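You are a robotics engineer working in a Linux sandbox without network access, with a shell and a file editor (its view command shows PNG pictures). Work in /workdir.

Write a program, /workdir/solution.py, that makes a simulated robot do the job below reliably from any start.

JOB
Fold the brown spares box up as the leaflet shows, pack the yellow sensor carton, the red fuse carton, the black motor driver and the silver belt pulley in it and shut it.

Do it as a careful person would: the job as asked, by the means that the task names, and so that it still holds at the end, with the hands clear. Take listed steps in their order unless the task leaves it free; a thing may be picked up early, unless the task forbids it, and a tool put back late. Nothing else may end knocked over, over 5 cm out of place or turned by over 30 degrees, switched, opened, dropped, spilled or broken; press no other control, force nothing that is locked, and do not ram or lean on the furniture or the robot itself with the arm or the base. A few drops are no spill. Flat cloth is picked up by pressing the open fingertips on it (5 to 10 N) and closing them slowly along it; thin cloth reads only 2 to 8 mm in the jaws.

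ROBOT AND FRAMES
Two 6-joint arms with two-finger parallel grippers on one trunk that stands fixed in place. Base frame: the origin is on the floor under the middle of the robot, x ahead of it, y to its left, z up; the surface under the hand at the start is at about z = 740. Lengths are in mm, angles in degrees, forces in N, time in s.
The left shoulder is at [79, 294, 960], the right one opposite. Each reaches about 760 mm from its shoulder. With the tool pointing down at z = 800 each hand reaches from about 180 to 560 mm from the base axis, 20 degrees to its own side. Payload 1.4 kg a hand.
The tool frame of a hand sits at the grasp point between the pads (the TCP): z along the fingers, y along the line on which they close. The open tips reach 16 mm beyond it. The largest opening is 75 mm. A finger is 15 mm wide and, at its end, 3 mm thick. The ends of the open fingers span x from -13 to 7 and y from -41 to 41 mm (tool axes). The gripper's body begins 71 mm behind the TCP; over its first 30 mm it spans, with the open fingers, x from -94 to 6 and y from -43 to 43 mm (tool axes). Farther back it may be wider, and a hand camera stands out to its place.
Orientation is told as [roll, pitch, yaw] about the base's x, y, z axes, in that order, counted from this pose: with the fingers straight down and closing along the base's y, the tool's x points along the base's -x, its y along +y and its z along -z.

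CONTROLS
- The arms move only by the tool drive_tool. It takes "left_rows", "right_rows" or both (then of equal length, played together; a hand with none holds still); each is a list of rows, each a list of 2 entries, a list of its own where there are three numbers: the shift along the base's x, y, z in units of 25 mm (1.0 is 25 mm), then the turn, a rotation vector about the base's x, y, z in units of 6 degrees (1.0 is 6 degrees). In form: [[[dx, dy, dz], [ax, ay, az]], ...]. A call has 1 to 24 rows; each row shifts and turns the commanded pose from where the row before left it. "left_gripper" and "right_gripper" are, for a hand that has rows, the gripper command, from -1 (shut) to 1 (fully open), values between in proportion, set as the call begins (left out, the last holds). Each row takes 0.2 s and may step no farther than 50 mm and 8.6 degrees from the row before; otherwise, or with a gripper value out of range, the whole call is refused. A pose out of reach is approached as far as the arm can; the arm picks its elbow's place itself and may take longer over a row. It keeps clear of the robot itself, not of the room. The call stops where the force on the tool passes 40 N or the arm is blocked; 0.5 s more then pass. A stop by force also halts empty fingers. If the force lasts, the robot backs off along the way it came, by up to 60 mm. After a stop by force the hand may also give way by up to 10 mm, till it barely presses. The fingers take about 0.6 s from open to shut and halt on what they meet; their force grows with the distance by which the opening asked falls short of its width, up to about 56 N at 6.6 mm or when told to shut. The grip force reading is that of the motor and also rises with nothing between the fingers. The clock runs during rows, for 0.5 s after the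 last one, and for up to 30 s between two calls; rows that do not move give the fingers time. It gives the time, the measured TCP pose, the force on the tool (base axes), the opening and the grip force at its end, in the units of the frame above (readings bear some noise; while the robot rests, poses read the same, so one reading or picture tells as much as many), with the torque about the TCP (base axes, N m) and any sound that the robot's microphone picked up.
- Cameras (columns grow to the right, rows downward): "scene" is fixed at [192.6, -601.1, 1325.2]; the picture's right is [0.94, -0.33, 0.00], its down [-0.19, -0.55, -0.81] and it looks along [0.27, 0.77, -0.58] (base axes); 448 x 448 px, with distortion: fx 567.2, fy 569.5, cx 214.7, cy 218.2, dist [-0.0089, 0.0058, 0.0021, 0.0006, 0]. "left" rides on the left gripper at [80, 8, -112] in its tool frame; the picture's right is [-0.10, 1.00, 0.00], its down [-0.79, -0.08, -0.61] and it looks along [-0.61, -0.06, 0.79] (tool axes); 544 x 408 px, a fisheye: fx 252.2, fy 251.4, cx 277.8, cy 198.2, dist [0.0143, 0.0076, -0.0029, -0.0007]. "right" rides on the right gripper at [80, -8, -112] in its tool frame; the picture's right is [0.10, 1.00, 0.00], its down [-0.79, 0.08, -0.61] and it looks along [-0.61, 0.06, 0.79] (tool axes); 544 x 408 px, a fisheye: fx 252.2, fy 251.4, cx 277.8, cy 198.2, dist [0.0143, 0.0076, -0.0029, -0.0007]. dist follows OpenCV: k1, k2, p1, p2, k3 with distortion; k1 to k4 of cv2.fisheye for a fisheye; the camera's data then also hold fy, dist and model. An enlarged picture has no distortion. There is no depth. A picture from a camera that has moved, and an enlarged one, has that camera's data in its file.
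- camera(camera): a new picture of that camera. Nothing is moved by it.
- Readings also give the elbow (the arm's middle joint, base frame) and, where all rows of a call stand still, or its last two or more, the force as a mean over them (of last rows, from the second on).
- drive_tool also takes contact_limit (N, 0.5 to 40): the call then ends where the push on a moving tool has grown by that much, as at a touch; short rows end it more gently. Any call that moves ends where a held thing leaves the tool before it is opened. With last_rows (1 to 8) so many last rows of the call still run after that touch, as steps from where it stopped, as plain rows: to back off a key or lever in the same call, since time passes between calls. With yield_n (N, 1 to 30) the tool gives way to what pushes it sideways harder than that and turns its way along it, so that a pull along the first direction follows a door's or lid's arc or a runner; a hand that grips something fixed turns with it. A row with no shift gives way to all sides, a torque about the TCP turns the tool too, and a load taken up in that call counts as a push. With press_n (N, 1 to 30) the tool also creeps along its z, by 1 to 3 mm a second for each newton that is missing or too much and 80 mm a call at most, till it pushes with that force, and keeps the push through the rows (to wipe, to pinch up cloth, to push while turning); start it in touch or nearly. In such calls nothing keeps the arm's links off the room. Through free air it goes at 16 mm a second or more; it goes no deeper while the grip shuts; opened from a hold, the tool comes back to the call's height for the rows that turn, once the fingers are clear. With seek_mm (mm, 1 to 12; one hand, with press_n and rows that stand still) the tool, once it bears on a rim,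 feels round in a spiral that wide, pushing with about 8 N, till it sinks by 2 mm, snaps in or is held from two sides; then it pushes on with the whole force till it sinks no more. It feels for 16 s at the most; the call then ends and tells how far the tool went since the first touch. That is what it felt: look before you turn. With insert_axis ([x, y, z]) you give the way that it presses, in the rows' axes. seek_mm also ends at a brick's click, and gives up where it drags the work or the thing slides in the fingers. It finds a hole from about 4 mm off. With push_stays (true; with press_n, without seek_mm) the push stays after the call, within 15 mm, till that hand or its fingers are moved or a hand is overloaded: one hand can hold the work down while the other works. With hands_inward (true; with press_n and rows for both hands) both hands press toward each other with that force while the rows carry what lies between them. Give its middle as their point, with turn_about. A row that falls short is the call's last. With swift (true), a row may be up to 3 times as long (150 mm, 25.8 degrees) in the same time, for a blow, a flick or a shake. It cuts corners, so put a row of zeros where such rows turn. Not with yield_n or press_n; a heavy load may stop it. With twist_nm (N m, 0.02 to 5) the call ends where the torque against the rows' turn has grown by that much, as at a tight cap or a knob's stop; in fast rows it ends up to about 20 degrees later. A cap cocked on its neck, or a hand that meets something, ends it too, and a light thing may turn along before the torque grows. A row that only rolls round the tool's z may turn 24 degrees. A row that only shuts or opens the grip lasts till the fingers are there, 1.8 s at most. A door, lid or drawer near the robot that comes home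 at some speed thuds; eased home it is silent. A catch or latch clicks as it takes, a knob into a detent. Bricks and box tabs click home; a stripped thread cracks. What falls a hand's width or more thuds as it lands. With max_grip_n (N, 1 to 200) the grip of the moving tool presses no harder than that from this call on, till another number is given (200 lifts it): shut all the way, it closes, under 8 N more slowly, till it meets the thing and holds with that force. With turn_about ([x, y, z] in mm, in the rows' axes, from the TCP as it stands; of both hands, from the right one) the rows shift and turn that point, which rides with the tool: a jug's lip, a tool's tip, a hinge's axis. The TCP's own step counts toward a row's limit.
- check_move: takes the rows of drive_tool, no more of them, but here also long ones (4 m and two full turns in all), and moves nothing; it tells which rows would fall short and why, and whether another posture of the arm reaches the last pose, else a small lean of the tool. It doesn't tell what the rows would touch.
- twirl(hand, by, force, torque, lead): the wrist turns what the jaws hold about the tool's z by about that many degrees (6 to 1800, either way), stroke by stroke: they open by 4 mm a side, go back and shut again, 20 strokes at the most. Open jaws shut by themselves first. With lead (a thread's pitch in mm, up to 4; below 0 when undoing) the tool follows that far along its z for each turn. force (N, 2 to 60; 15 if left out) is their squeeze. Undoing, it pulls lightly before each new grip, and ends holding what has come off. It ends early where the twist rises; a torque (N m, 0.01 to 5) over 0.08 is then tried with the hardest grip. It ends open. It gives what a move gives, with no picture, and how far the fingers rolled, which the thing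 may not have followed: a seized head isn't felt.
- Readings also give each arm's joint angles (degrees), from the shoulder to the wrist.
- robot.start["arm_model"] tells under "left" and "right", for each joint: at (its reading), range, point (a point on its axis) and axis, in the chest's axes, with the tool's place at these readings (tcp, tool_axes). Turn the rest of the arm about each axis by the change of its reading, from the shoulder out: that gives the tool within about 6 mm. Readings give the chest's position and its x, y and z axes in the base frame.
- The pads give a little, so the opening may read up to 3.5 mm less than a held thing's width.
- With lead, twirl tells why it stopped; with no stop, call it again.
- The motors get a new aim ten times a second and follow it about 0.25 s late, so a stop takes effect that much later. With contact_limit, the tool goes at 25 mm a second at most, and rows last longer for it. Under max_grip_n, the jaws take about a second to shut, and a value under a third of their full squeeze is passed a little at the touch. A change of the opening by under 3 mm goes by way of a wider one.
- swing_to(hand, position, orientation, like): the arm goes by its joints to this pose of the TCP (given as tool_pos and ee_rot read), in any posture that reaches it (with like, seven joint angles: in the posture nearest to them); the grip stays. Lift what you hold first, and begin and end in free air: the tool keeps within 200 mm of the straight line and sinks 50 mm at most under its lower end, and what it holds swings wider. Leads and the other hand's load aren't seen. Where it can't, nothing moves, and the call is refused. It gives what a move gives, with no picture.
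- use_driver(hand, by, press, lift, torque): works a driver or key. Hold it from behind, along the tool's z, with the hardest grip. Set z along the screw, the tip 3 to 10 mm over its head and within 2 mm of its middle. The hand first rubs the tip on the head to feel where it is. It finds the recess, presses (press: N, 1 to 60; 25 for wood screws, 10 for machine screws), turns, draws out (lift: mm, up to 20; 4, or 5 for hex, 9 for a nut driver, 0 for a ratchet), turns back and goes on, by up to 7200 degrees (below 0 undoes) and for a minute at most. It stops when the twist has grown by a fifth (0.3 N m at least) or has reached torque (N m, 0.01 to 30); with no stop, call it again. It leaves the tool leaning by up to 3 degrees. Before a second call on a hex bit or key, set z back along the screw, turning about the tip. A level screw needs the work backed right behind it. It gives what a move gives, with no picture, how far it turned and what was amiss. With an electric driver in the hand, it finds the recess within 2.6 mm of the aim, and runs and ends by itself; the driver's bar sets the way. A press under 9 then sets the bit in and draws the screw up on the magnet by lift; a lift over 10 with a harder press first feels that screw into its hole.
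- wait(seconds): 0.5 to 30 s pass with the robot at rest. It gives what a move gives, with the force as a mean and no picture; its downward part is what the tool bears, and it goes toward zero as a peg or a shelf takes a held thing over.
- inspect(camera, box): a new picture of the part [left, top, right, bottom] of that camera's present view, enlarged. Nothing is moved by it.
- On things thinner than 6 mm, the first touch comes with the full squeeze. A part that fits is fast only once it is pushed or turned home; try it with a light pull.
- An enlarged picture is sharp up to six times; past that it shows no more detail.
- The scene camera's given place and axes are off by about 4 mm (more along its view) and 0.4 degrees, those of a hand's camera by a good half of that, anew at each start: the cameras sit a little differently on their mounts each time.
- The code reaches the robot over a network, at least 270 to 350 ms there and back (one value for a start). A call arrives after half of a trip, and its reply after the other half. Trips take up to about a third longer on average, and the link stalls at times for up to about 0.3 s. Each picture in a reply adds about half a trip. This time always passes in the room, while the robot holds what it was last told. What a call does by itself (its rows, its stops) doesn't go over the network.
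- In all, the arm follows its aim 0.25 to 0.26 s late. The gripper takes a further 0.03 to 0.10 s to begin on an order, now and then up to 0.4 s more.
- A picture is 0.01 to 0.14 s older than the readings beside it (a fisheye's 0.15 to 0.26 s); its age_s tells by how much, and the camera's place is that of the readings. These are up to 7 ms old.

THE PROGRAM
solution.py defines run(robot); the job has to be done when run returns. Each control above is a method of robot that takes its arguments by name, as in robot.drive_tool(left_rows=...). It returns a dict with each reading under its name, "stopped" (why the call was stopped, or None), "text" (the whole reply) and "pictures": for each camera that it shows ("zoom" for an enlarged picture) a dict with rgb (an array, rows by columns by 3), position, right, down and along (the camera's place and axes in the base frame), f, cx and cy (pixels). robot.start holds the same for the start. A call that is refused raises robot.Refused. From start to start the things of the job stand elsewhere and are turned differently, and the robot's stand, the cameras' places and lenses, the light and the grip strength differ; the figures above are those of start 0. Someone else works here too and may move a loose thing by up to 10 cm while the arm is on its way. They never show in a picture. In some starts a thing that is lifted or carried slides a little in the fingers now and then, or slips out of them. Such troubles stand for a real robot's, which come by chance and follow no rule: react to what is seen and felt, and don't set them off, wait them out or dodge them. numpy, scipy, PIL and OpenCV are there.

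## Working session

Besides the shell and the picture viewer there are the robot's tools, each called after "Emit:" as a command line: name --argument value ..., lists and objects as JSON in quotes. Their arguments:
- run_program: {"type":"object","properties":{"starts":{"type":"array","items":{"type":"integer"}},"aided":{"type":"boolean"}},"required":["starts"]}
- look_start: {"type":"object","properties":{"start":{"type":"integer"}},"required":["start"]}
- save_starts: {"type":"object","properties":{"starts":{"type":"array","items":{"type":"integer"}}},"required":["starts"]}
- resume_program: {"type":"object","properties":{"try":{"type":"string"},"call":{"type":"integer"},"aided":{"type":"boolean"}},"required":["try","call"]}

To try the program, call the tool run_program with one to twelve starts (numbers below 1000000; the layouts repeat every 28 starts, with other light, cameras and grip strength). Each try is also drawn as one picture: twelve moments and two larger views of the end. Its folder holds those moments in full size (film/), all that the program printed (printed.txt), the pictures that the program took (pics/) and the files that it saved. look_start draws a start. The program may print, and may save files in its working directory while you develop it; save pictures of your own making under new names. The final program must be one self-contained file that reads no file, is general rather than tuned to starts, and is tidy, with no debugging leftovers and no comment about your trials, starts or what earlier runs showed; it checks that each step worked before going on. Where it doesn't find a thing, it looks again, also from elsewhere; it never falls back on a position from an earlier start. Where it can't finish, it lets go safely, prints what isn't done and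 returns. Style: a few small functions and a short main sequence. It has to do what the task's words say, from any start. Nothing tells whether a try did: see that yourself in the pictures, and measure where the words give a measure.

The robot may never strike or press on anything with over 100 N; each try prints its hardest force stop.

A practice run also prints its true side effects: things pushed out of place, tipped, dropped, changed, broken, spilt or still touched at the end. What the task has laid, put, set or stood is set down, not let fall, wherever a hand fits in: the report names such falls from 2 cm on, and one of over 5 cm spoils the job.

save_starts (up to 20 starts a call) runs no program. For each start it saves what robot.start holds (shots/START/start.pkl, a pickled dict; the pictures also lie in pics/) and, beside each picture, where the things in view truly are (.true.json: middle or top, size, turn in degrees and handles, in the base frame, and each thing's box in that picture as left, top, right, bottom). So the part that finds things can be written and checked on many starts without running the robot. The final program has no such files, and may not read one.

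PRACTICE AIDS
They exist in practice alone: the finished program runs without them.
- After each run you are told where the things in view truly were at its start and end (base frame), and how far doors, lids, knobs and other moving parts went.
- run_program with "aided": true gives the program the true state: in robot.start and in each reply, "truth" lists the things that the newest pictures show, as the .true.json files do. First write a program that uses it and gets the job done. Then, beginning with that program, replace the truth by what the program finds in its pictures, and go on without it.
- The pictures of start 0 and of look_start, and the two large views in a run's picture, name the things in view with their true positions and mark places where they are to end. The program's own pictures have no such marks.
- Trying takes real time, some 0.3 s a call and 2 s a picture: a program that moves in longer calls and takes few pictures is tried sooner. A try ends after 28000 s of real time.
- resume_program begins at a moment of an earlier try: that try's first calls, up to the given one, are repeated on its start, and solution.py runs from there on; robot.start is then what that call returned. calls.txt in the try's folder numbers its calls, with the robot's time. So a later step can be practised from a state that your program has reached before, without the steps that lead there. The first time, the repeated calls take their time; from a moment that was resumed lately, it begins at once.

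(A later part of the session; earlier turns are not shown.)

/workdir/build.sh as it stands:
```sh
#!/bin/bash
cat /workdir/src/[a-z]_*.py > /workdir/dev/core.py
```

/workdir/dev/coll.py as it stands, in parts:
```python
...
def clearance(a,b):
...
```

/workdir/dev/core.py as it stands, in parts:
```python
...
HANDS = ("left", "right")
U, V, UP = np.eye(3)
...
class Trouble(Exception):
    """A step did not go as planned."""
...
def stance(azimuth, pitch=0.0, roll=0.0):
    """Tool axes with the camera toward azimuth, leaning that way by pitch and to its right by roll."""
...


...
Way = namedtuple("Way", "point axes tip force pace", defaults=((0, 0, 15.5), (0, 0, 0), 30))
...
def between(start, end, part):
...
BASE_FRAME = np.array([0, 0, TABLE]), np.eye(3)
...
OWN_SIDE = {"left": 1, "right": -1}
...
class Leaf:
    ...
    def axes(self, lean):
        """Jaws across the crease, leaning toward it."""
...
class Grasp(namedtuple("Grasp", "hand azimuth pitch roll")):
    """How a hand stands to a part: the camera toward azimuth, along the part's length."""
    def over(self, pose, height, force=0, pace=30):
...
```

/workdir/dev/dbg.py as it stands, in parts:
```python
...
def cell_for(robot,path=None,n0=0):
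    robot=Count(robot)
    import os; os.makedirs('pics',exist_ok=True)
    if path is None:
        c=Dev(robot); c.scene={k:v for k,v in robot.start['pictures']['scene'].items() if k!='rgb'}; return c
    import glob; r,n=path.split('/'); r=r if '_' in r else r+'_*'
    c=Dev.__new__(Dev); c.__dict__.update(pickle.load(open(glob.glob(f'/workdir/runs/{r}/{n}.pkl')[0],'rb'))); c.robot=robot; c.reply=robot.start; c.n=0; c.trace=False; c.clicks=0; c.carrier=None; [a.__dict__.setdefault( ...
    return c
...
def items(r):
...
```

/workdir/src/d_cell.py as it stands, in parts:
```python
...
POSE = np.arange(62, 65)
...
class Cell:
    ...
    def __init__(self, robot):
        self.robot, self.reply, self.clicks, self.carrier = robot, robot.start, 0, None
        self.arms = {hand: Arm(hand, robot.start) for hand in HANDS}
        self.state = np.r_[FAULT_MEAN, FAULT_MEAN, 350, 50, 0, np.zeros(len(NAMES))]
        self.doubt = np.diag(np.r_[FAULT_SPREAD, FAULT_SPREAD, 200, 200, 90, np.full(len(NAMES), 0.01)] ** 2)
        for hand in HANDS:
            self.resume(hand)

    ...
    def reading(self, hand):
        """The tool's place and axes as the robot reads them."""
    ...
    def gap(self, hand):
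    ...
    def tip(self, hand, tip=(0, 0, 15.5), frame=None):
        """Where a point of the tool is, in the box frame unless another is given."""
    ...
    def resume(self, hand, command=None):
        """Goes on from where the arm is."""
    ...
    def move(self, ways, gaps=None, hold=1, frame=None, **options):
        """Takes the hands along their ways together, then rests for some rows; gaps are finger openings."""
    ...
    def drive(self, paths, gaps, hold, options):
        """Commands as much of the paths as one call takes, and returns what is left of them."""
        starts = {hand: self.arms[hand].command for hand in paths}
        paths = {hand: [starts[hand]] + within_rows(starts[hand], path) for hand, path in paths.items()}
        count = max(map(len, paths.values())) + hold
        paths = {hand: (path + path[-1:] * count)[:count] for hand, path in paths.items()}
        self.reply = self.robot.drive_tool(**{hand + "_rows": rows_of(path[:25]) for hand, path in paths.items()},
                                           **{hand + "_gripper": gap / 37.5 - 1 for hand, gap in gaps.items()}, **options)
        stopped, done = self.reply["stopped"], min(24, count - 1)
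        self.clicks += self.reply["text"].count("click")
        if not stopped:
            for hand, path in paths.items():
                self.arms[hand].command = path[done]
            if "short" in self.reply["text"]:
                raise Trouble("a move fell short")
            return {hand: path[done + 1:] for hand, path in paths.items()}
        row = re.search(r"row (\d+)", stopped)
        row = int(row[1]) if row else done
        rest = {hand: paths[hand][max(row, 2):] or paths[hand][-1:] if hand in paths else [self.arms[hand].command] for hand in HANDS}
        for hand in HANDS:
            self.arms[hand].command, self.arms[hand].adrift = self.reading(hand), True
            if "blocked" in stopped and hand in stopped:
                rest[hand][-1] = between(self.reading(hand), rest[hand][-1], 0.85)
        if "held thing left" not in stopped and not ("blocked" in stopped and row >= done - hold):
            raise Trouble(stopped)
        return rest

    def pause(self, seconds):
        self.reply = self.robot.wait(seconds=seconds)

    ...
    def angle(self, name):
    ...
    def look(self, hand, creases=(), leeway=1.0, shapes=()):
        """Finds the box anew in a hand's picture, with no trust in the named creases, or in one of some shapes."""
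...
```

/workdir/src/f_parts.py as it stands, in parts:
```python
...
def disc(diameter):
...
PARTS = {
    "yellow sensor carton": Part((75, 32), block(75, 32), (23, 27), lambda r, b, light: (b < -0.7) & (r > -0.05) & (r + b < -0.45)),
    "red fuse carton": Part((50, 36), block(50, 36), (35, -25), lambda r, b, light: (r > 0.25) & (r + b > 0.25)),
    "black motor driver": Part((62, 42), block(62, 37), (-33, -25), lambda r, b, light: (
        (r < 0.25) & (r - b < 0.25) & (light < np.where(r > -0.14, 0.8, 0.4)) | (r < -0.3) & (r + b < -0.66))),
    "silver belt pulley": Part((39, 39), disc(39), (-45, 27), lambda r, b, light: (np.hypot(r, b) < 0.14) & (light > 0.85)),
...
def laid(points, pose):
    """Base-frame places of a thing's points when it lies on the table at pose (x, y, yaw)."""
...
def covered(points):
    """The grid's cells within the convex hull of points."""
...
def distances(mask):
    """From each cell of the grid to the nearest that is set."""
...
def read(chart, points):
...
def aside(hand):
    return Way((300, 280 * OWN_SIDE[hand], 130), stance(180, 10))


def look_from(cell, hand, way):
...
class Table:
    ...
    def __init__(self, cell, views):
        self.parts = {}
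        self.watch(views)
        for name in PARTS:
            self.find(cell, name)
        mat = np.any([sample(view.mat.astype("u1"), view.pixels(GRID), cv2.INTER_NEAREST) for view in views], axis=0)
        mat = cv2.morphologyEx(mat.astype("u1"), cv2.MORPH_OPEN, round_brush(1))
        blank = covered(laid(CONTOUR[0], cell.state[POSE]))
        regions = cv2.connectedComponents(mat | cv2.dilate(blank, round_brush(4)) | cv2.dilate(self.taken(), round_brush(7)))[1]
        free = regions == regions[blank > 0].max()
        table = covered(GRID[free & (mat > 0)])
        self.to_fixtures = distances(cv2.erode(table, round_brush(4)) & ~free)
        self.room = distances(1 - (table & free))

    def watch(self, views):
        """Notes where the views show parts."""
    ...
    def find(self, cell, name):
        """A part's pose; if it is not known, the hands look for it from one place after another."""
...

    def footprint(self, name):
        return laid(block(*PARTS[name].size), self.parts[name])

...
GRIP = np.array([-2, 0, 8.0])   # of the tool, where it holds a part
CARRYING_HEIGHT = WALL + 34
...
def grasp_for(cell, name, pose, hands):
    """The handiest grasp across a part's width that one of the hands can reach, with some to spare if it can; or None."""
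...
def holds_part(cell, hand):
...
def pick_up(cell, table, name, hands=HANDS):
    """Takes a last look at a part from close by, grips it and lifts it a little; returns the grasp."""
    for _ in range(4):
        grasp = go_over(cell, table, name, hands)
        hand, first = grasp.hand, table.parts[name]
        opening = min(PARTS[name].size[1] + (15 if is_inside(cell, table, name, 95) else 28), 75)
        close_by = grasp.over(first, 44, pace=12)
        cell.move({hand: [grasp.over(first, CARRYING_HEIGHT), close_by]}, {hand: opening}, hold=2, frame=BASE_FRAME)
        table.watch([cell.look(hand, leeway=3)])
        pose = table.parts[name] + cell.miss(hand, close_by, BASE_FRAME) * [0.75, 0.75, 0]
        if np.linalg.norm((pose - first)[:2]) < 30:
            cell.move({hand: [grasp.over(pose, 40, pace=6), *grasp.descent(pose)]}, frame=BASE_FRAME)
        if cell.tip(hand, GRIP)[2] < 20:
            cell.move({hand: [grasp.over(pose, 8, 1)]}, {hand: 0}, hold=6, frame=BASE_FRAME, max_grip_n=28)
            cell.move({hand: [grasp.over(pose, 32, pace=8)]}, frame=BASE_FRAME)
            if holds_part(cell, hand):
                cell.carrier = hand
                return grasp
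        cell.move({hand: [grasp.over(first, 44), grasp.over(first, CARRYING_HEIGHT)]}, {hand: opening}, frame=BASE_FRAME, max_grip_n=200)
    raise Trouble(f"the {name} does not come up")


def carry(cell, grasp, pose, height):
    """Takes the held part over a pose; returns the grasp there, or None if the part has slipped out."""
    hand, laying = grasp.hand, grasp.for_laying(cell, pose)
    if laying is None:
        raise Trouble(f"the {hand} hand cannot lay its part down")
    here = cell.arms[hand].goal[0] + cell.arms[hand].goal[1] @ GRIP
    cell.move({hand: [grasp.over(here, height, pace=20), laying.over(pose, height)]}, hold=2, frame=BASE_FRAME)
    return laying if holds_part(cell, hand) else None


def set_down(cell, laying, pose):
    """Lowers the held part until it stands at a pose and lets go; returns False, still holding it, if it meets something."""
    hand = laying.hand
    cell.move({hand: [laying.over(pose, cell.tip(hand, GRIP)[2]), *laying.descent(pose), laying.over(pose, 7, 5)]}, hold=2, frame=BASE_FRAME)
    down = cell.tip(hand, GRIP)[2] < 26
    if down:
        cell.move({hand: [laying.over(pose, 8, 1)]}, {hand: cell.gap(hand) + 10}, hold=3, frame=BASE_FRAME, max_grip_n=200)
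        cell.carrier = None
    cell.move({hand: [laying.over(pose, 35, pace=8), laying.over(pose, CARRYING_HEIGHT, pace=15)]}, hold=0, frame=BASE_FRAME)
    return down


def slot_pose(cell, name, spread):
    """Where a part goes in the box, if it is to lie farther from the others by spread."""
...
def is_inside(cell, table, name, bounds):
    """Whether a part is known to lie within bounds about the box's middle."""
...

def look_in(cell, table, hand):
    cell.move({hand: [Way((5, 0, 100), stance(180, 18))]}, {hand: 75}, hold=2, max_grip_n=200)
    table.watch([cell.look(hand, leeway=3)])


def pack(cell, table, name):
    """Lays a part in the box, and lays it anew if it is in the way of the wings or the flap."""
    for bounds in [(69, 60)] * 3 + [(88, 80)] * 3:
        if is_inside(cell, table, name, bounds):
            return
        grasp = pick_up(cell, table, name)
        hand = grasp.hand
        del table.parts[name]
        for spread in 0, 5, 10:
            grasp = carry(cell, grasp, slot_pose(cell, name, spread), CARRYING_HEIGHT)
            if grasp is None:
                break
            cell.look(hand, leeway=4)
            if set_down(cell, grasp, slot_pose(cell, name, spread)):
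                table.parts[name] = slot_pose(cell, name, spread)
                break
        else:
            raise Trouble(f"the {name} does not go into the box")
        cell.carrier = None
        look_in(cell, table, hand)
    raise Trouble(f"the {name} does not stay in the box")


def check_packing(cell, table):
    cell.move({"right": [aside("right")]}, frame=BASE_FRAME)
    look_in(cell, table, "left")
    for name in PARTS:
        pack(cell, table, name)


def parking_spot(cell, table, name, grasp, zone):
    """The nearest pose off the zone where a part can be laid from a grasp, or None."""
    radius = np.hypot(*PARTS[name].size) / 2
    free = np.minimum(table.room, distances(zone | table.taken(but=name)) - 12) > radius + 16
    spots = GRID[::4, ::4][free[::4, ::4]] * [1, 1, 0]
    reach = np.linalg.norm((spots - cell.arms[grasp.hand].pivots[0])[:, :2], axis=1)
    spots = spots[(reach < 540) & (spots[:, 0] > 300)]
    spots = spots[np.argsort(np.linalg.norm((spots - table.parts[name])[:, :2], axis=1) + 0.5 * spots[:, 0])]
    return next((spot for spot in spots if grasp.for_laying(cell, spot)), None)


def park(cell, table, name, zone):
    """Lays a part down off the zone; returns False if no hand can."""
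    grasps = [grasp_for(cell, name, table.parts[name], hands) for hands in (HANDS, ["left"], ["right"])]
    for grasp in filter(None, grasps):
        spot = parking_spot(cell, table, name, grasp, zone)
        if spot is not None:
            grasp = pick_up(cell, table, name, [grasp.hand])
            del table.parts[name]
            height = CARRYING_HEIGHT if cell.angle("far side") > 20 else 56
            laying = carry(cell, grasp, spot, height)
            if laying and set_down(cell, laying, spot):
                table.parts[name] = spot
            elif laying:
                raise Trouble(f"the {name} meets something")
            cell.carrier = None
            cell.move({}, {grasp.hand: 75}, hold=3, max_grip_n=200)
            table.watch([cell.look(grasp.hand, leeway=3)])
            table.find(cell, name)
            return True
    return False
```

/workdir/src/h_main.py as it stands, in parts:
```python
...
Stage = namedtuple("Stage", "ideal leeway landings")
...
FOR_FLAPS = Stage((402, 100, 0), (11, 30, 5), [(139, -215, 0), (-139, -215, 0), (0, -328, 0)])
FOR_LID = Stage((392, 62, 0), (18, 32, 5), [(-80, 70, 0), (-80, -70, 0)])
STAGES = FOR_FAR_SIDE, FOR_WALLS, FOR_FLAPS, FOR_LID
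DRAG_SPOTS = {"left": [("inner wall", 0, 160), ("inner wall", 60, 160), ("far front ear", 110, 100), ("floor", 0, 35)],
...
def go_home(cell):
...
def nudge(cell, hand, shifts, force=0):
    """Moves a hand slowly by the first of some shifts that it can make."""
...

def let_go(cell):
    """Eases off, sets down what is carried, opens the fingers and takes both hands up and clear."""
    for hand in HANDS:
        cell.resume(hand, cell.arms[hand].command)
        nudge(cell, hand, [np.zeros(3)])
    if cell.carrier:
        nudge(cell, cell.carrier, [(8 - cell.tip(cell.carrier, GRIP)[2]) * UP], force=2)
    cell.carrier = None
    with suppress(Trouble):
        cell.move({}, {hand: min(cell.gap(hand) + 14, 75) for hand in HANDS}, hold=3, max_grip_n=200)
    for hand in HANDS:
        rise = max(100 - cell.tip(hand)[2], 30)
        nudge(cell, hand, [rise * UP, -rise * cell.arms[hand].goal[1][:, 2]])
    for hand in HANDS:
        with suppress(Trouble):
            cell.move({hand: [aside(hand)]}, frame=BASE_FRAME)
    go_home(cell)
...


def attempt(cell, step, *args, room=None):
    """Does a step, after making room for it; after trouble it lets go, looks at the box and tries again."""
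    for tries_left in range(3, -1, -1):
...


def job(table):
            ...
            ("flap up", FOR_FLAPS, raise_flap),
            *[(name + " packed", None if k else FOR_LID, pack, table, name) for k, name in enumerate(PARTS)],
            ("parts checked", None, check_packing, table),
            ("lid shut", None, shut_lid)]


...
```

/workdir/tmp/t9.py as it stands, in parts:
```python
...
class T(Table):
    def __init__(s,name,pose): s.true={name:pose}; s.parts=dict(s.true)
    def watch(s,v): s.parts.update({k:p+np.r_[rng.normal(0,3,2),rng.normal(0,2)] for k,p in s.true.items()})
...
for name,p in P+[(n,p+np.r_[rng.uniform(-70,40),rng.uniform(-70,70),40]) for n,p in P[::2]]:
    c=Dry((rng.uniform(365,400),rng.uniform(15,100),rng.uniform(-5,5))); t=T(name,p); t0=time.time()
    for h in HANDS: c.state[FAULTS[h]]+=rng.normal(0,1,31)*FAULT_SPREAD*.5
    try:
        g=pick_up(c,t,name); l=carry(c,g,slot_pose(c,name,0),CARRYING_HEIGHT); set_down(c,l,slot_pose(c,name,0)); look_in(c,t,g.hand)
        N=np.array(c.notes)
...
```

```bash
cd /workdir && ./lg 095_start34 11 11 | tr '|' '\n' | cut -c1-260 | head -60; grep -B12 -A16 -m1 'TROUBLE stopped' runs/095_start34/log.txt | cut -c1-200
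```

```text
/workdir/runs/095_start34
STEP 11 silver belt pulley packed
t970 r(545,-258,88)e(-1,-1,1) l(300,280,130)e(0,2,1)
 L100 r 67 (402,92,1)
 W sil(540,-254,21)
t973 r(540,-254,44)e(1,0,3) g67
 L101 r 53 (401,93,1)
 W
t976 r(537,-252,8)e(-2,1,-1) g67 b0.9
t978 r(537,-252,8)e(-1,1,0) g37 b0.9 sil(542,-259,750,80,0)
t980 r(537,-252,32)e(-3,1,-5) g37 sil(539,-259,768,80,1)
t985 r(355,119,88)e(-2,1,2) g37 sil(355,116,832,82,1)
 L102 r 329 (404,92,1)
t990 r(358,118,7)e(-3,0,5) g37 b1.1 sil(359,115,753,82,0)
t991 r(358,118,8)e(-2,-3,4) g47 b1.8 bla(369,58,752,-173,0)
TROUBLE a move fell short ['right hand out of reach, approached as far as the arm can: row 2 (row 2: the arm would meet the other arm; short by 8.0 mm and 0.0 degrees)']
PRINT Trouble: a move fell short
t994 l(297,282,146)e(0,1,0)
t996 r(353,117,23)e(3,7,-8) g47 (403,92,741,0,0) yel(427,119,753,-179,0) red(437,66,753,0,0) bla(369,63,752,-174,0) sil(360,120,753,81,0)
t998 (402,96,741,-1,0) yel(426,122,753,180,0) red(435,69,753,-1,0) bla(367,62,752,-175,0) sil(359,124,753,80,0)
t1000 l(297,282,176)e(1,1,1)
t1004 r(353,117,119)e(-3,-5,-82) g61 bla(366,58,752,-173,0) sil(360,119,753,79,0)
t1005 l(300,280,130)e(3,1,0)
t1009 r(300,-280,130)e(-3,2,-73) g61 (330,-109,741,30,0) NBE=82 yel(340,-72,753,-150,0) red(373,-113,753,29,0) bla(319,-157,752,-144,0) sil(287,-111,753,115,0)
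t1014
 L103 l 299 (330,-105,30)
 L104 r 354 (332,-103,30)
t1017 l(450,200,140)e(2,-4,-3) r(300,-280,130)e(5,2,-2)
 L105 l 168 (331,-105,30)
 W
t1020 r(450,-200,140)e(1,-1,-2) l(300,280,130)e(6,-3,-2)
 L106 r 144 (330,-103,31)
 W
t1024 l(490,110,140)e(1,-2,2) r(300,-280,130)e(7,3,-3)
 L107 l 155 (330,-103,30)
 W
t1028 r(490,-110,140)e(2,-1,-2) l(300,280,130)e(8,-2,2)
 L108 r 72 (331,-104,31)
 W
t1032 l(430,330,130)e(3,-2,1) r(300,-280,130)e(4,1,1)
 L109 l 36 (331,-104,31)
 W
t1034 r(430,-330,130)e(0,2,-4) l(300,280,130)e(9,-1,1)
 L110 r 157 (331,-104,30)
 W red(375,-104,29)
t1038 l(340,120,170)e(2,-2,-2) r(300,-280,130)e(0,2,-1)
 L111 l 222 (330,-104,30)
 W red(376,-114,27) bla(321,-156,30) sil(288,-108,-7)
t1042 r(288,-108,88)e(3,2,-1) l(300,280,130)e(7,1,0)
 L112 r 285 (330,-103,31)
 W yel(346,-62,26) red(376,-105,33) bla(328,-148,39)
t1045 l(450,200,140)e(6,-2,2) r(300,-280,130)e(-1,-2,2)
 L113 l 169 (329,-105,30)
 W
t1048 r(450,-200,140)e(-1,0,2) l(300,280,130)e(8,-2,1)
 L114 r 156 (331,-104,31)
 W
t1052 l(490,110,140)e(0,-5,2) r(300,-280,130)e(5,-2,-1)
 L115 l 146 (331,-104,30)
 W
  W yel(494,220,78) red(537,73,17) bla(527,-62,132) sil(496,-174,8)
t20 r(527,-62,88)e(-2,1,2) l(300,280,130)e(-2,0,0) 
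 L7 r 93 (308,-49,-15)
  W sil(497,-171,-8) bla(527,-61,124)
t23 r(527,-61,44)e(1,1,2) g70 
 L8 r 104 (307,-48,-15)
  W
t26 r(526,-61,8)e(-2,0,7) g70 b1.4 
t29 r(526,-61,8)e(-6,-3,5) g42 b2.0  bla(519,-71,749,124,0)
t31 r(526,-61,32)e(-6,-4,-12) g42  bla(519,-71,756,124,1)
t34 r(572,-232,56)e(-2,-4,-1) g42  bla(570,-237,794,180,6)
t38 r(572,-232,7)e(0,-2,6) g42 b1.2  bla(571,-237,751,180,5)
TROUBLE stopped in row 2 (right hand): the force on the tool passed its limit at 40 N (the readings are from after the stop); the commanded pose is now the measured one []
PRINT Trouble: stopped in row 2 (right hand): the force on the tool passed its limit at 40 N (the readings are from after the stop); the commanded pose is now the measured one
t40 l(292,278,145)e(0,0,0)  bla(572,-235,749,-179,0)
t42 r(567,-234,16)e(0,-1,0) g56 
t43 r(567,-234,15)e(0,-1,1) g56 b1.0 
t45 
t47 l(292,278,175)e(-2,0,0) 
t50 r(567,-234,114)e(-4,2,-11) g70 
t51 l(300,280,130)e(-2,1,2) 
t54 r(300,-280,130)e(0,-1,-2) g70 
t59 
 L9 l 245 (304,-52,-15)
 L10 r 234 (307,-51,-15)
t64 l(0,155,115)e(0,1,-1) r(0,-155,115)e(2,2,-1) 
 L11 l 192 (304,-52,-15)
 L12 r 189 (305,-51,-15)
  W yel(490,222,78) red(534,76,17) sil(492,-178,1)
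```

```bash
cd /workdir && grep -l 'left tool' runs/*/log.txt; grep -E '^t(3[6-9]|4[0-3]) ' runs/095_start34/stretch.txt; grep -B14 -A3 -m1 'meets something' runs/095_start34/log.txt | cut -c1-160; python3 - <<'EOF'
import sys; sys.path.insert(0,'/workdir/dev')
from coll import *
def P(w): return BASE_FRAME[0]+w.point-w.axes@w.tip,w.axes
for r in (365,128),(350,90),(345,60):
  for pitch in (16,28):
    a=P(Grasp('right',180,pitch,0).over(r,20))
    print(r,pitch,[ (round(k[0]),int(k[1][0]),int(k[1][1])) for k in [clearance(P(Way(p,stance(az,10))),a) for p,az in (((300,280,130),180),((300,340,130),180),((330,340,130),160),((330,380,130),180),((380,300,130),180))]])
EOF
```

```text
runs/051_start10/log.txt
runs/056_start10/log.txt
runs/067_start10/log.txt
runs/069_start10/log.txt
runs/070_start10/log.txt
runs/082_start28/log.txt
runs/082_start29/log.txt
runs/083_start10/log.txt
runs/086_start10/log.txt
runs/087_start10/log.txt
runs/088_start30/log.txt
runs/093_start31/log.txt
runs/093_start32/log.txt
runs/095_start33/log.txt
runs/095_start34/log.txt
t38 r 43 4.7 (0,4,2,-1,-1,0) (8,61,62,42,94,8) (-2,-1,10) 11 
t39 r 16 1.6 (0,1,1,0,0,0) (8,62,62,41,94,8) (0,0,2) 1 stopped in row 2 (right hand): the force on the tool passed 
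t43 r 16 1.6 (0,1,0,0,0,0) (8,62,62,41,94,8) (2,0,4) 1 
 L15 l 0 (305,-51,-15)
  W red(593,250,0)
t98 r(492,-178,88)e(-3,-2,-1) l(300,280,130)e(4,-1,5) 
 L16 r 75 (304,-51,-15)
  W red(586,254,-8) sil(492,-176,8)
t101 r(492,-176,44)e(1,1,1) g67 
 L17 r 65 (303,-49,-15)
  W sil(492,-174,2)
t104 r(491,-174,8)e(-2,-1,1) g67 b1.1 
t107 r(491,-174,8)e(0,-2,1) g38 b1.2  sil(494,-181,750,97,0)
t108 r(491,-174,32)e(-1,-2,-7) g38  sil(493,-182,765,97,1)
t111 r(540,-264,56)e(-2,-2,1) g37  sil(540,-270,798,96,0)
t114 r(540,-264,7)e(1,-2,20) g38 b2.0  sil(544,-269,768,97,1)
t117 r(540,-264,88)e(-1,-2,-9) g38  bla(574,-234,749,-179,0) sil(541,-269,820,97,1)
PRINT Trouble: the silver belt pulley meets something
t118 l(298,280,150)e(0,0,0)  sil(538,-270,820,97,2)
t120 r(532,-266,87)e(-1,-1,-1) g38 
t123 r(532,-266,16)e(-1,-1,19) g38 b3.4  sil(538,-270,768,97,1)
(365, 128) 16 [(30, 7, 19), (82, 7, 19), (60, 7, 19), (116, 9, 19), (42, 9, 22)]
(365, 128) 28 [(21, 9, 19), (74, 9, 19), (64, 9, 19), (113, 9, 19), (43, 5, 19)]
(350, 90) 16 [(61, 7, 19), (118, 7, 19), (96, 7, 19), (152, 9, 19), (81, 9, 19)]
(350, 90) 28 [(52, 9, 19), (110, 9, 19), (102, 9, 19), (152, 9, 19), (84, 5, 19)]
(345, 60) 16 [(90, 7, 19), (147, 9, 19), (126, 7, 19), (182, 9, 19), (110, 9, 19)]
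(345, 60) 28 [(82, 9, 19), (140, 9, 19), (132, 9, 19), (183, 9, 19), (114, 5, 19)]
```

```bash
cd /workdir && ls runs/095_start34/pics | head -8; ./mont.py 3 0.8 runs/095_start34/pics/fit00[1-4].jpg runs/095_start33/pics/fit083.jpg runs/095_start33/pics/fit084.jpg
```

```text
000_left.json
000_left.png
000_right.json
000_right.png
000_scene.json
000_scene.png
003_left.json
003_left.png
```

View /workdir/tmp/a.png

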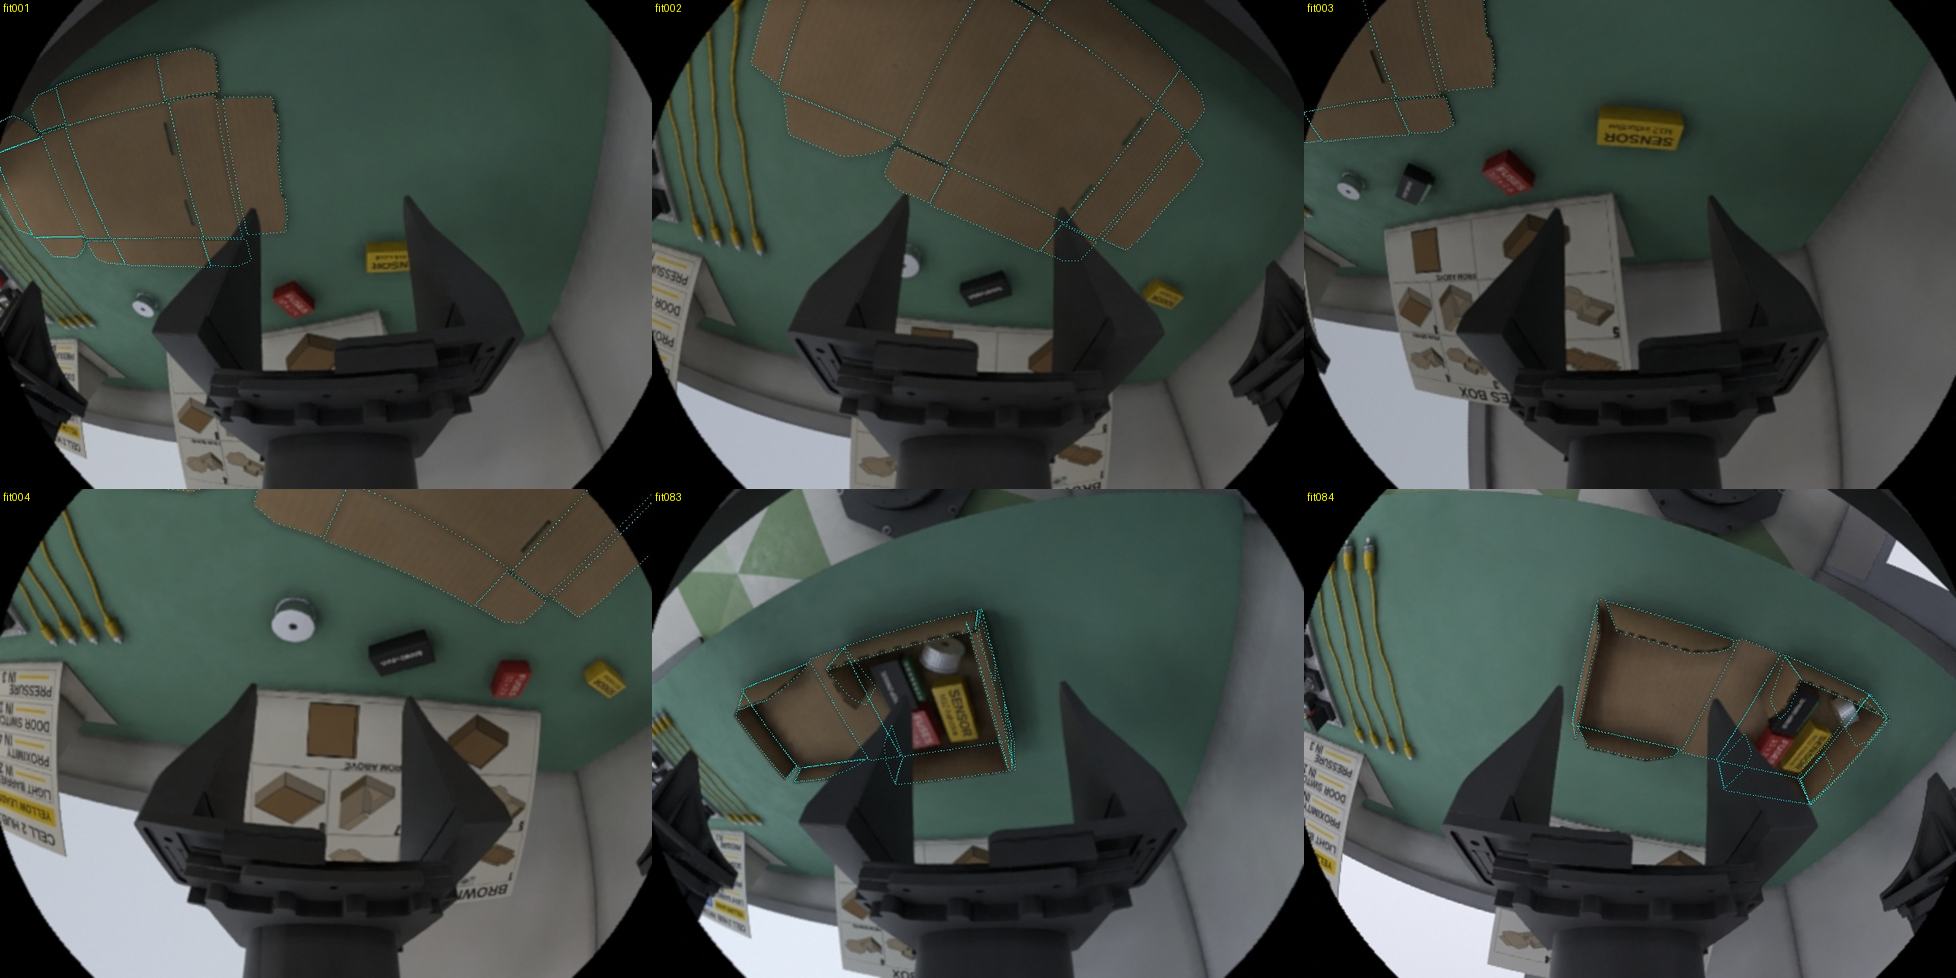

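```bash
cd /workdir && python3 - <<'EOF'
def rep(a,b,n=1):
    global s
    assert s.count(a)==n,(a,s.count(a))
    s=s.replace(a,b)
p='src/d_cell.py'; s=open(p).read()
rep('''        if not stopped:
            for hand, path in paths.items():
                self.arms[hand].command = path[done]
            if "short" in self.reply["text"]:
                raise Trouble("a move fell short")
            return {hand: path[done + 1:] for hand, path in paths.items()}
''','''        if not stopped:
            short = re.search(r"row (\\d+):[^)]*short by", self.reply["text"])
            for hand, path in paths.items():
                self.arms[hand].command = path[int(short[1]) if short else done]
                self.arms[hand].adrift |= bool(short)
            if short:
                raise Trouble("a move fell short")
            return {hand: path[done + 1:] for hand, path in paths.items()}
''')
open(p,'w').write(s)

p='src/f_parts.py'; s=open(p).read()
rep('Way((300, 280 * OWN_SIDE[hand], 130), stance(180, 10))','Way((310, 320 * OWN_SIDE[hand], 130), stance(180, 10))')
rep('''        self.parts = {}
        self.watch(views)
        for name in PARTS:
            self.find(cell, name)
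''','''        self.parts, self.packed = {}, set()
        self.watch(views)
        self.find_all(cell)
''')
rep('''    def footprint(self, name):''','''    def find_all(self, cell):
        for name in PARTS:
            self.find(cell, name)

    def footprint(self, name):''')
rep('''                cell.carrier = hand
                return grasp
''','''                cell.carried = grasp, pose
                table.packed.discard(name)
                del table.parts[name]
                return grasp
''')
rep('''    return laying if holds_part(cell, hand) else None
''','''    if holds_part(cell, hand):
        return laying
    cell.carried = None
''')
rep('''        cell.move({hand: [laying.over(pose, 8, 1)]}, {hand: cell.gap(hand) + 10}, hold=3, frame=BASE_FRAME, max_grip_n=200)
        cell.carrier = None
    cell.move({hand: [laying.over(pose, 35, pace=8), laying.over(pose, CARRYING_HEIGHT, pace=15)]}, hold=0, frame=BASE_FRAME)
    return down
''','''        cell.carried = None
        cell.move({hand: [laying.over(pose, 8, 3), laying.over(pose, 8, 1.5)]}, {hand: cell.gap(hand) + 10}, hold=3, frame=BASE_FRAME)
    cell.move({hand: [laying.over(pose, 35, pace=8), laying.over(pose, CARRYING_HEIGHT, pace=15)]}, hold=0, frame=BASE_FRAME)
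    return down


def look_below(cell, table, hand):
    cell.move({}, {hand: 75}, hold=3, max_grip_n=200)
    table.watch([cell.look(hand, leeway=3)])
''')
a=s.index('def look_in('); b=s.index('def parking_spot(')
s=s[:a]+'''def pack(cell, table, name):
    """Lays a part in the box, and lays it anew if it fell in or is in the way of the wings or the flap."""
    for tries in range(6):
        if name in table.packed and is_inside(cell, table, name, (69, 60)) or tries > 2 and is_inside(cell, table, name, (88, 80)):
            return
        grasp = pick_up(cell, table, name)
        hand = grasp.hand
        for spread in 0, 5, 10:
            grasp = carry(cell, grasp, slot_pose(cell, name, spread), CARRYING_HEIGHT)
            if grasp is None:
                break
            cell.look(hand, leeway=4)
            if set_down(cell, grasp, slot_pose(cell, name, spread)):
                table.parts[name] = slot_pose(cell, name, spread)
                table.packed.add(name)
                break
        else:
            raise Trouble(f"the {name} does not go into the box")
        look_below(cell, table, hand)
    raise Trouble(f"the {name} does not stay in the box")


def check_packing(cell, table):
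    table.watch([look_from(cell, "left", Way((*cell.state[POSE][:2], 100), stance(180, 18)))])
    for name in PARTS:
        pack(cell, table, name)


'''+s[b:]
a=s.index('def park(')
s=s[:a]+'''def park(cell, table, name, zone):
    """Lays a part down off the zone; returns False if no hand can."""
    table.find_all(cell)
    grasps = [grasp_for(cell, name, table.parts[name], hands) for hands in (HANDS, ["left"], ["right"])]
    for grasp in filter(None, grasps):
        spot = parking_spot(cell, table, name, grasp, zone)
        if spot is not None:
            grasp = pick_up(cell, table, name, [grasp.hand])
            laying = carry(cell, grasp, spot, CARRYING_HEIGHT if cell.angle("far side") > 20 else 56)
            if laying and set_down(cell, laying, spot):
                table.parts[name] = spot
            elif laying:
                table.room = np.minimum(table.room, distances(covered(laid(disc(40), spot))))
                raise Trouble(f"the {name} meets something")
            look_below(cell, table, grasp.hand)
            table.find(cell, name)
            return True
    return False
'''
open(p,'w').write(s)

p='src/d_cell.py'; s=open(p).read()
rep('self.clicks, self.carrier = robot','self.clicks, self.carried = robot')
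open(p,'w').write(s)

p='src/h_main.py'; s=open(p).read()
a=s.index('def let_go('); b=s.index('def attempt(')
s=s[:a]+'''def rise(cell, hand):
    """Takes a hand straight up, or back along its fingers, till it is above the box; returns whether it is."""
    for _ in range(3):
        way_up = max(105 - cell.tip(hand)[2], 30)
        nudge(cell, hand, [way_up * UP, -way_up * cell.arms[hand].goal[1][:, 2]])
        if cell.tip(hand)[2] > 85:
            return True
        cell.resume(hand)
    return False


def put_back(cell):
    """Returns the carried part to where it was taken up, or else lowers it where it is."""
    grasp, pose = cell.carried
    with suppress(Trouble):
        if rise(cell, grasp.hand):
            cell.move({grasp.hand: [grasp.over(pose, CARRYING_HEIGHT)]}, frame=BASE_FRAME)
            set_down(cell, grasp, pose)
    if cell.carried:
        cell.resume(grasp.hand)
        nudge(cell, grasp.hand, [(8 - cell.tip(grasp.hand, GRIP)[2]) * UP], force=2)
    cell.carried = None


def let_go(cell):
    """Eases off, puts back what is carried, opens the fingers and takes both hands up and clear."""
    for hand in HANDS:
        cell.resume(hand, cell.arms[hand].command)
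        nudge(cell, hand, [np.zeros(3)])
    if cell.carried:
        put_back(cell)
    with suppress(Trouble):
        cell.move({}, {hand: min(cell.gap(hand) + 14, 75) for hand in HANDS}, hold=3, max_grip_n=200)
    for hand in [hand for hand in HANDS if rise(cell, hand)]:
        with suppress(Trouble):
            cell.move({hand: [aside(hand)]}, frame=BASE_FRAME)
    go_home(cell)
    with suppress(Trouble):
        cell.move({}, dict.fromkeys(HANDS, 75), hold=3)


'''+s[b:]
rep('''FOR_LID = Stage((392, 62, 0), (18, 32, 5), [(-80, 70, 0), (-80, -70, 0)])
''','''FOR_LID = Stage((386, 35, 0), (16, 24, 5), [(-80, 70, 0), (-80, -70, 0)])
WHILE_PACKING = FOR_LID._replace(leeway=(30, 50, 10))
''')
rep('''None if k else FOR_LID''','''WHILE_PACKING if k else FOR_LID''')
rep('''("parts checked", None,''','''("parts checked", WHILE_PACKING,''')
open(p,'w').write(s)
p='dev/dbg.py'; s=open(p).read()
rep('c.carrier=None','c.carried=None')
open(p,'w').write(s)
EOF
grep -n 'carrier\|look_in' src/*.py; ./build.sh; grep -h 'short' runs/0[89]*/log.txt | sed 's/[0-9.]\+/N/g' | sort | uniq -c | sort -rn | cut -c1-260 | head -20; grep -rh 'short' runs/0[0-7]*/log.txt | sed 's/[0-9.]\+/N/g' | sort | uniq -c | sort -rn | cut -c1-260 | head
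```

```text
     11 PRINT Trouble: a move fell short
      8 TROUBLE a move fell short ["left hand out of reach, approached as far as the arm can: row N (row N: the arm would meet the robot's body; short by N mm and N degrees)"]
      3 TROUBLE a move fell short ['right hand out of reach, approached as far as the arm can: row N (row N: the arm would meet the other arm; short by N mm and N degrees)']
      3 TROUBLE a move fell short ['left hand out of reach, approached as far as the arm can: row N (row N: the arm would meet the other arm; short by N mm and N degrees)']
      2 GAVE UP a move fell short
      1 TROUBLE a move fell short ["right hand out of reach, approached as far as the arm can: row N (row N: the arm would meet the robot's body; short by N mm and N degrees)"]
      3 TROUBLE a move fell short ['left hand out of reach, approached as far as the arm can: row N (row N: the arm would meet the other arm; short by N mm and N degrees)']
      2 ['left hand out of reach, approached as far as the arm can: row N (row N: the arm would meet the other arm; short by N mm and N degrees)'] ['stopped', 'text', 't', 'left hand out of reach, approached as far as the arm can', "left joints allow a turn ab
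      1 [] y; short by N mm and N degrees)
      1 ['left hand out of reach, approached as far as the arm can: row N (row N: the arm would meet the other arm; short by N mm and N degrees)'] ['stopped', 'text', 't', 'left hand out of reach, approached as far as the arm can', "left joints allow a turn ab
      1 ['left hand out of reach, approached as far as the arm can: row N (row N: the arm would meet the other arm; short by N mm and N degrees)', 'right hand out of reach, approached as far as the arm can: row N (row N: the arm would meet the other arm; short
      1 TROUBLE a move fell short ["left hand out of reach, approached as far as the arm can: row N (row N: the arm would meet the robot's body; short by N mm and N degrees)"]
```

```bash
cd /workdir && python3 - <<'EOF'
def rep(a,b,n=1):
    global s
    assert s.count(a)==n,(a,s.count(a))
    s=s.replace(a,b)
p='src/d_cell.py'; s=open(p).read()
a=s.index('        stopped, done = self.reply["stopped"]'); b=s.index('    def pause(')
s=s[:a]+'''        text, stopped, last = self.reply["text"], self.reply["stopped"], min(24, count - 1)
        self.clicks += text.count("click")
        short, row = "short by" in text, re.search(r"row (\\d+)", stopped or text)
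        row = min(int(row[1]), last) if row and (stopped or short) else last
        if stopped:
            return self.after_stop({hand: path[max(row, 2):] or path[-1:] for hand, path in paths.items()}, row >= last - hold)
        for hand, path in paths.items():
            self.arms[hand].command = path[row]
            self.arms[hand].adrift |= short
        if short:
            raise Trouble("a move fell short")
        return {hand: path[row + 1:] for hand, path in paths.items()}

    def after_stop(self, rest, at_end):
        """The paths to go on with if a stop is harmless: a held thing has left, or a push at a move's end is blocked."""
        stopped = self.reply["stopped"]
        for hand, arm in self.arms.items():
            rest.setdefault(hand, [arm.command])
            arm.command, arm.adrift = self.reading(hand), True
            if "blocked" in stopped and hand in stopped:
                rest[hand][-1] = between(arm.command, rest[hand][-1], 0.85)
        if "held thing left" in stopped:
            self.carried = None
        elif not ("blocked" in stopped and at_end):
            raise Trouble(stopped)
        return rest

'''+s[b:]
open(p,'w').write(s)
p='src/f_parts.py'; s=open(p).read()
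rep('''returns the grasp there, or None if the part has slipped out."""''','''returns the grasp there."""''')
rep('''    if holds_part(cell, hand):
        return laying
    cell.carried = None
''','''    if not holds_part(cell, hand):
        cell.carried = None
    return laying
''')
rep('''    """Lowers the held part until it stands at a pose and lets go; returns False, still holding it, if it meets something."""
''','''    """Lowers the held part until it stands at a pose and lets go; returns False if it slips out or meets something."""
''')
rep('down = cell.tip(hand, GRIP)[2] < 26','down = bool(cell.carried) and cell.tip(hand, GRIP)[2] < 26')
rep('''        hand = grasp.hand
        for spread in 0, 5, 10:
            grasp = carry(cell, grasp, slot_pose(cell, name, spread), CARRYING_HEIGHT)
            if grasp is None:
                break
            cell.look(hand, leeway=4)
            if set_down(cell, grasp, slot_pose(cell, name, spread)):
                table.parts[name] = slot_pose(cell, name, spread)
                table.packed.add(name)
                break
        else:
            raise Trouble(f"the {name} does not go into the box")
        look_below(cell, table, hand)
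''','''        for spread in 0, 5, 10:
            grasp = carry(cell, grasp, slot_pose(cell, name, spread), CARRYING_HEIGHT)
            cell.look(grasp.hand, leeway=4)
            if cell.carried and set_down(cell, grasp, slot_pose(cell, name, spread)):
                table.parts[name] = slot_pose(cell, name, spread)
                table.packed.add(name)
            if not cell.carried:
                break
        else:
            raise Trouble(f"the {name} does not go into the box")
        look_below(cell, table, grasp.hand)
''')
rep('''            if laying and set_down(cell, laying, spot):
                table.parts[name] = spot
            elif laying:
''','''            if cell.carried and set_down(cell, laying, spot):
                table.parts[name] = spot
            if cell.carried:
''')
open(p,'w').write(s)
EOF
./build.sh; grep -h -A1 'left tool' runs/09[35]*/log.txt | grep -v 'left tool' | cut -c1-70; sed -i 's/; look_in(c,t,g.hand)//; s/c=Dry((rng.uniform(365,400),rng.uniform(15,100)/c=Dry((rng.uniform(365,408),rng.uniform(0,70)/; s/s.parts=dict(s.true)$/s.parts=dict(s.true); s.packed=set()/' tmp/t9.py; time python3 tmp/t9.py; cat tmp/t10.py | head; python3 tmp/t10.py
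```

```text
t497 l(0,66,21)e(-5,-1,-2) g25 b0.6 IW=56 FFE=90
--
t581 l(0,66,21)e(-4,-2,0) g25 b1.0 IW=54
--
t422 l(0,66,21)e(-1,-4,3) g28 b1.2 IW=48
--
t637 r(0,-155,115)e(-5,-3,-15) 
[ 323. -315. -177.] [622. 397. 180.]
sil [591. -18.  37.] right [200  35   0] 28 [93.  9. 19.] 1.0
import sys; sys.path.insert(0,'dev')
from coll import *
def all_(c):
    for n in NAMES:
        if n not in('floor','back wall','lid'): c.expect(n,90)
    lift_lid(c); c.move({"right": [Way((0, -260, 200), abreast("right", 10))]}); c.expect('back wall',28); c.expect('lid',3); c.expect('flap',60); bring_lid_over(c); c.expect('back wall',90); c.expect('lid',64); tuck_flap(c); press_lid(c)
dry('lid',all_,[(407,45,0),(400,77,0),(382,90,0),(357,45,0)])
dry('lid',all_,[(400,13,0),(382,45,7),(382,45,-7),(364,13,0)])
dry('lid',all_,[(415,45,0),(395,70,5),(395,70,-5),(382,-10,0)])
lid                     40@16(9,9) 102@0 13 |  41@16(9,9)  96@0 15 |  41@16(9,9)  78@0 17 |  41@16(9,9)  52@0 18
lid                     40@16(9,9)  95@0 12 |  41@16(9,9)  81@2  7 |  41@16(9,9)  45@0 18 |  41@16(9,9)  59@0 15
lid                     40@16(9,9) 108@0 12 |  41@16(9,9)  96@2 10 |  41@16(9,9)  67@0 16 |  40@16(9,9)  77@0 11
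real	1m10.798s
user	1m10.716s
sys	0m0.056s
```

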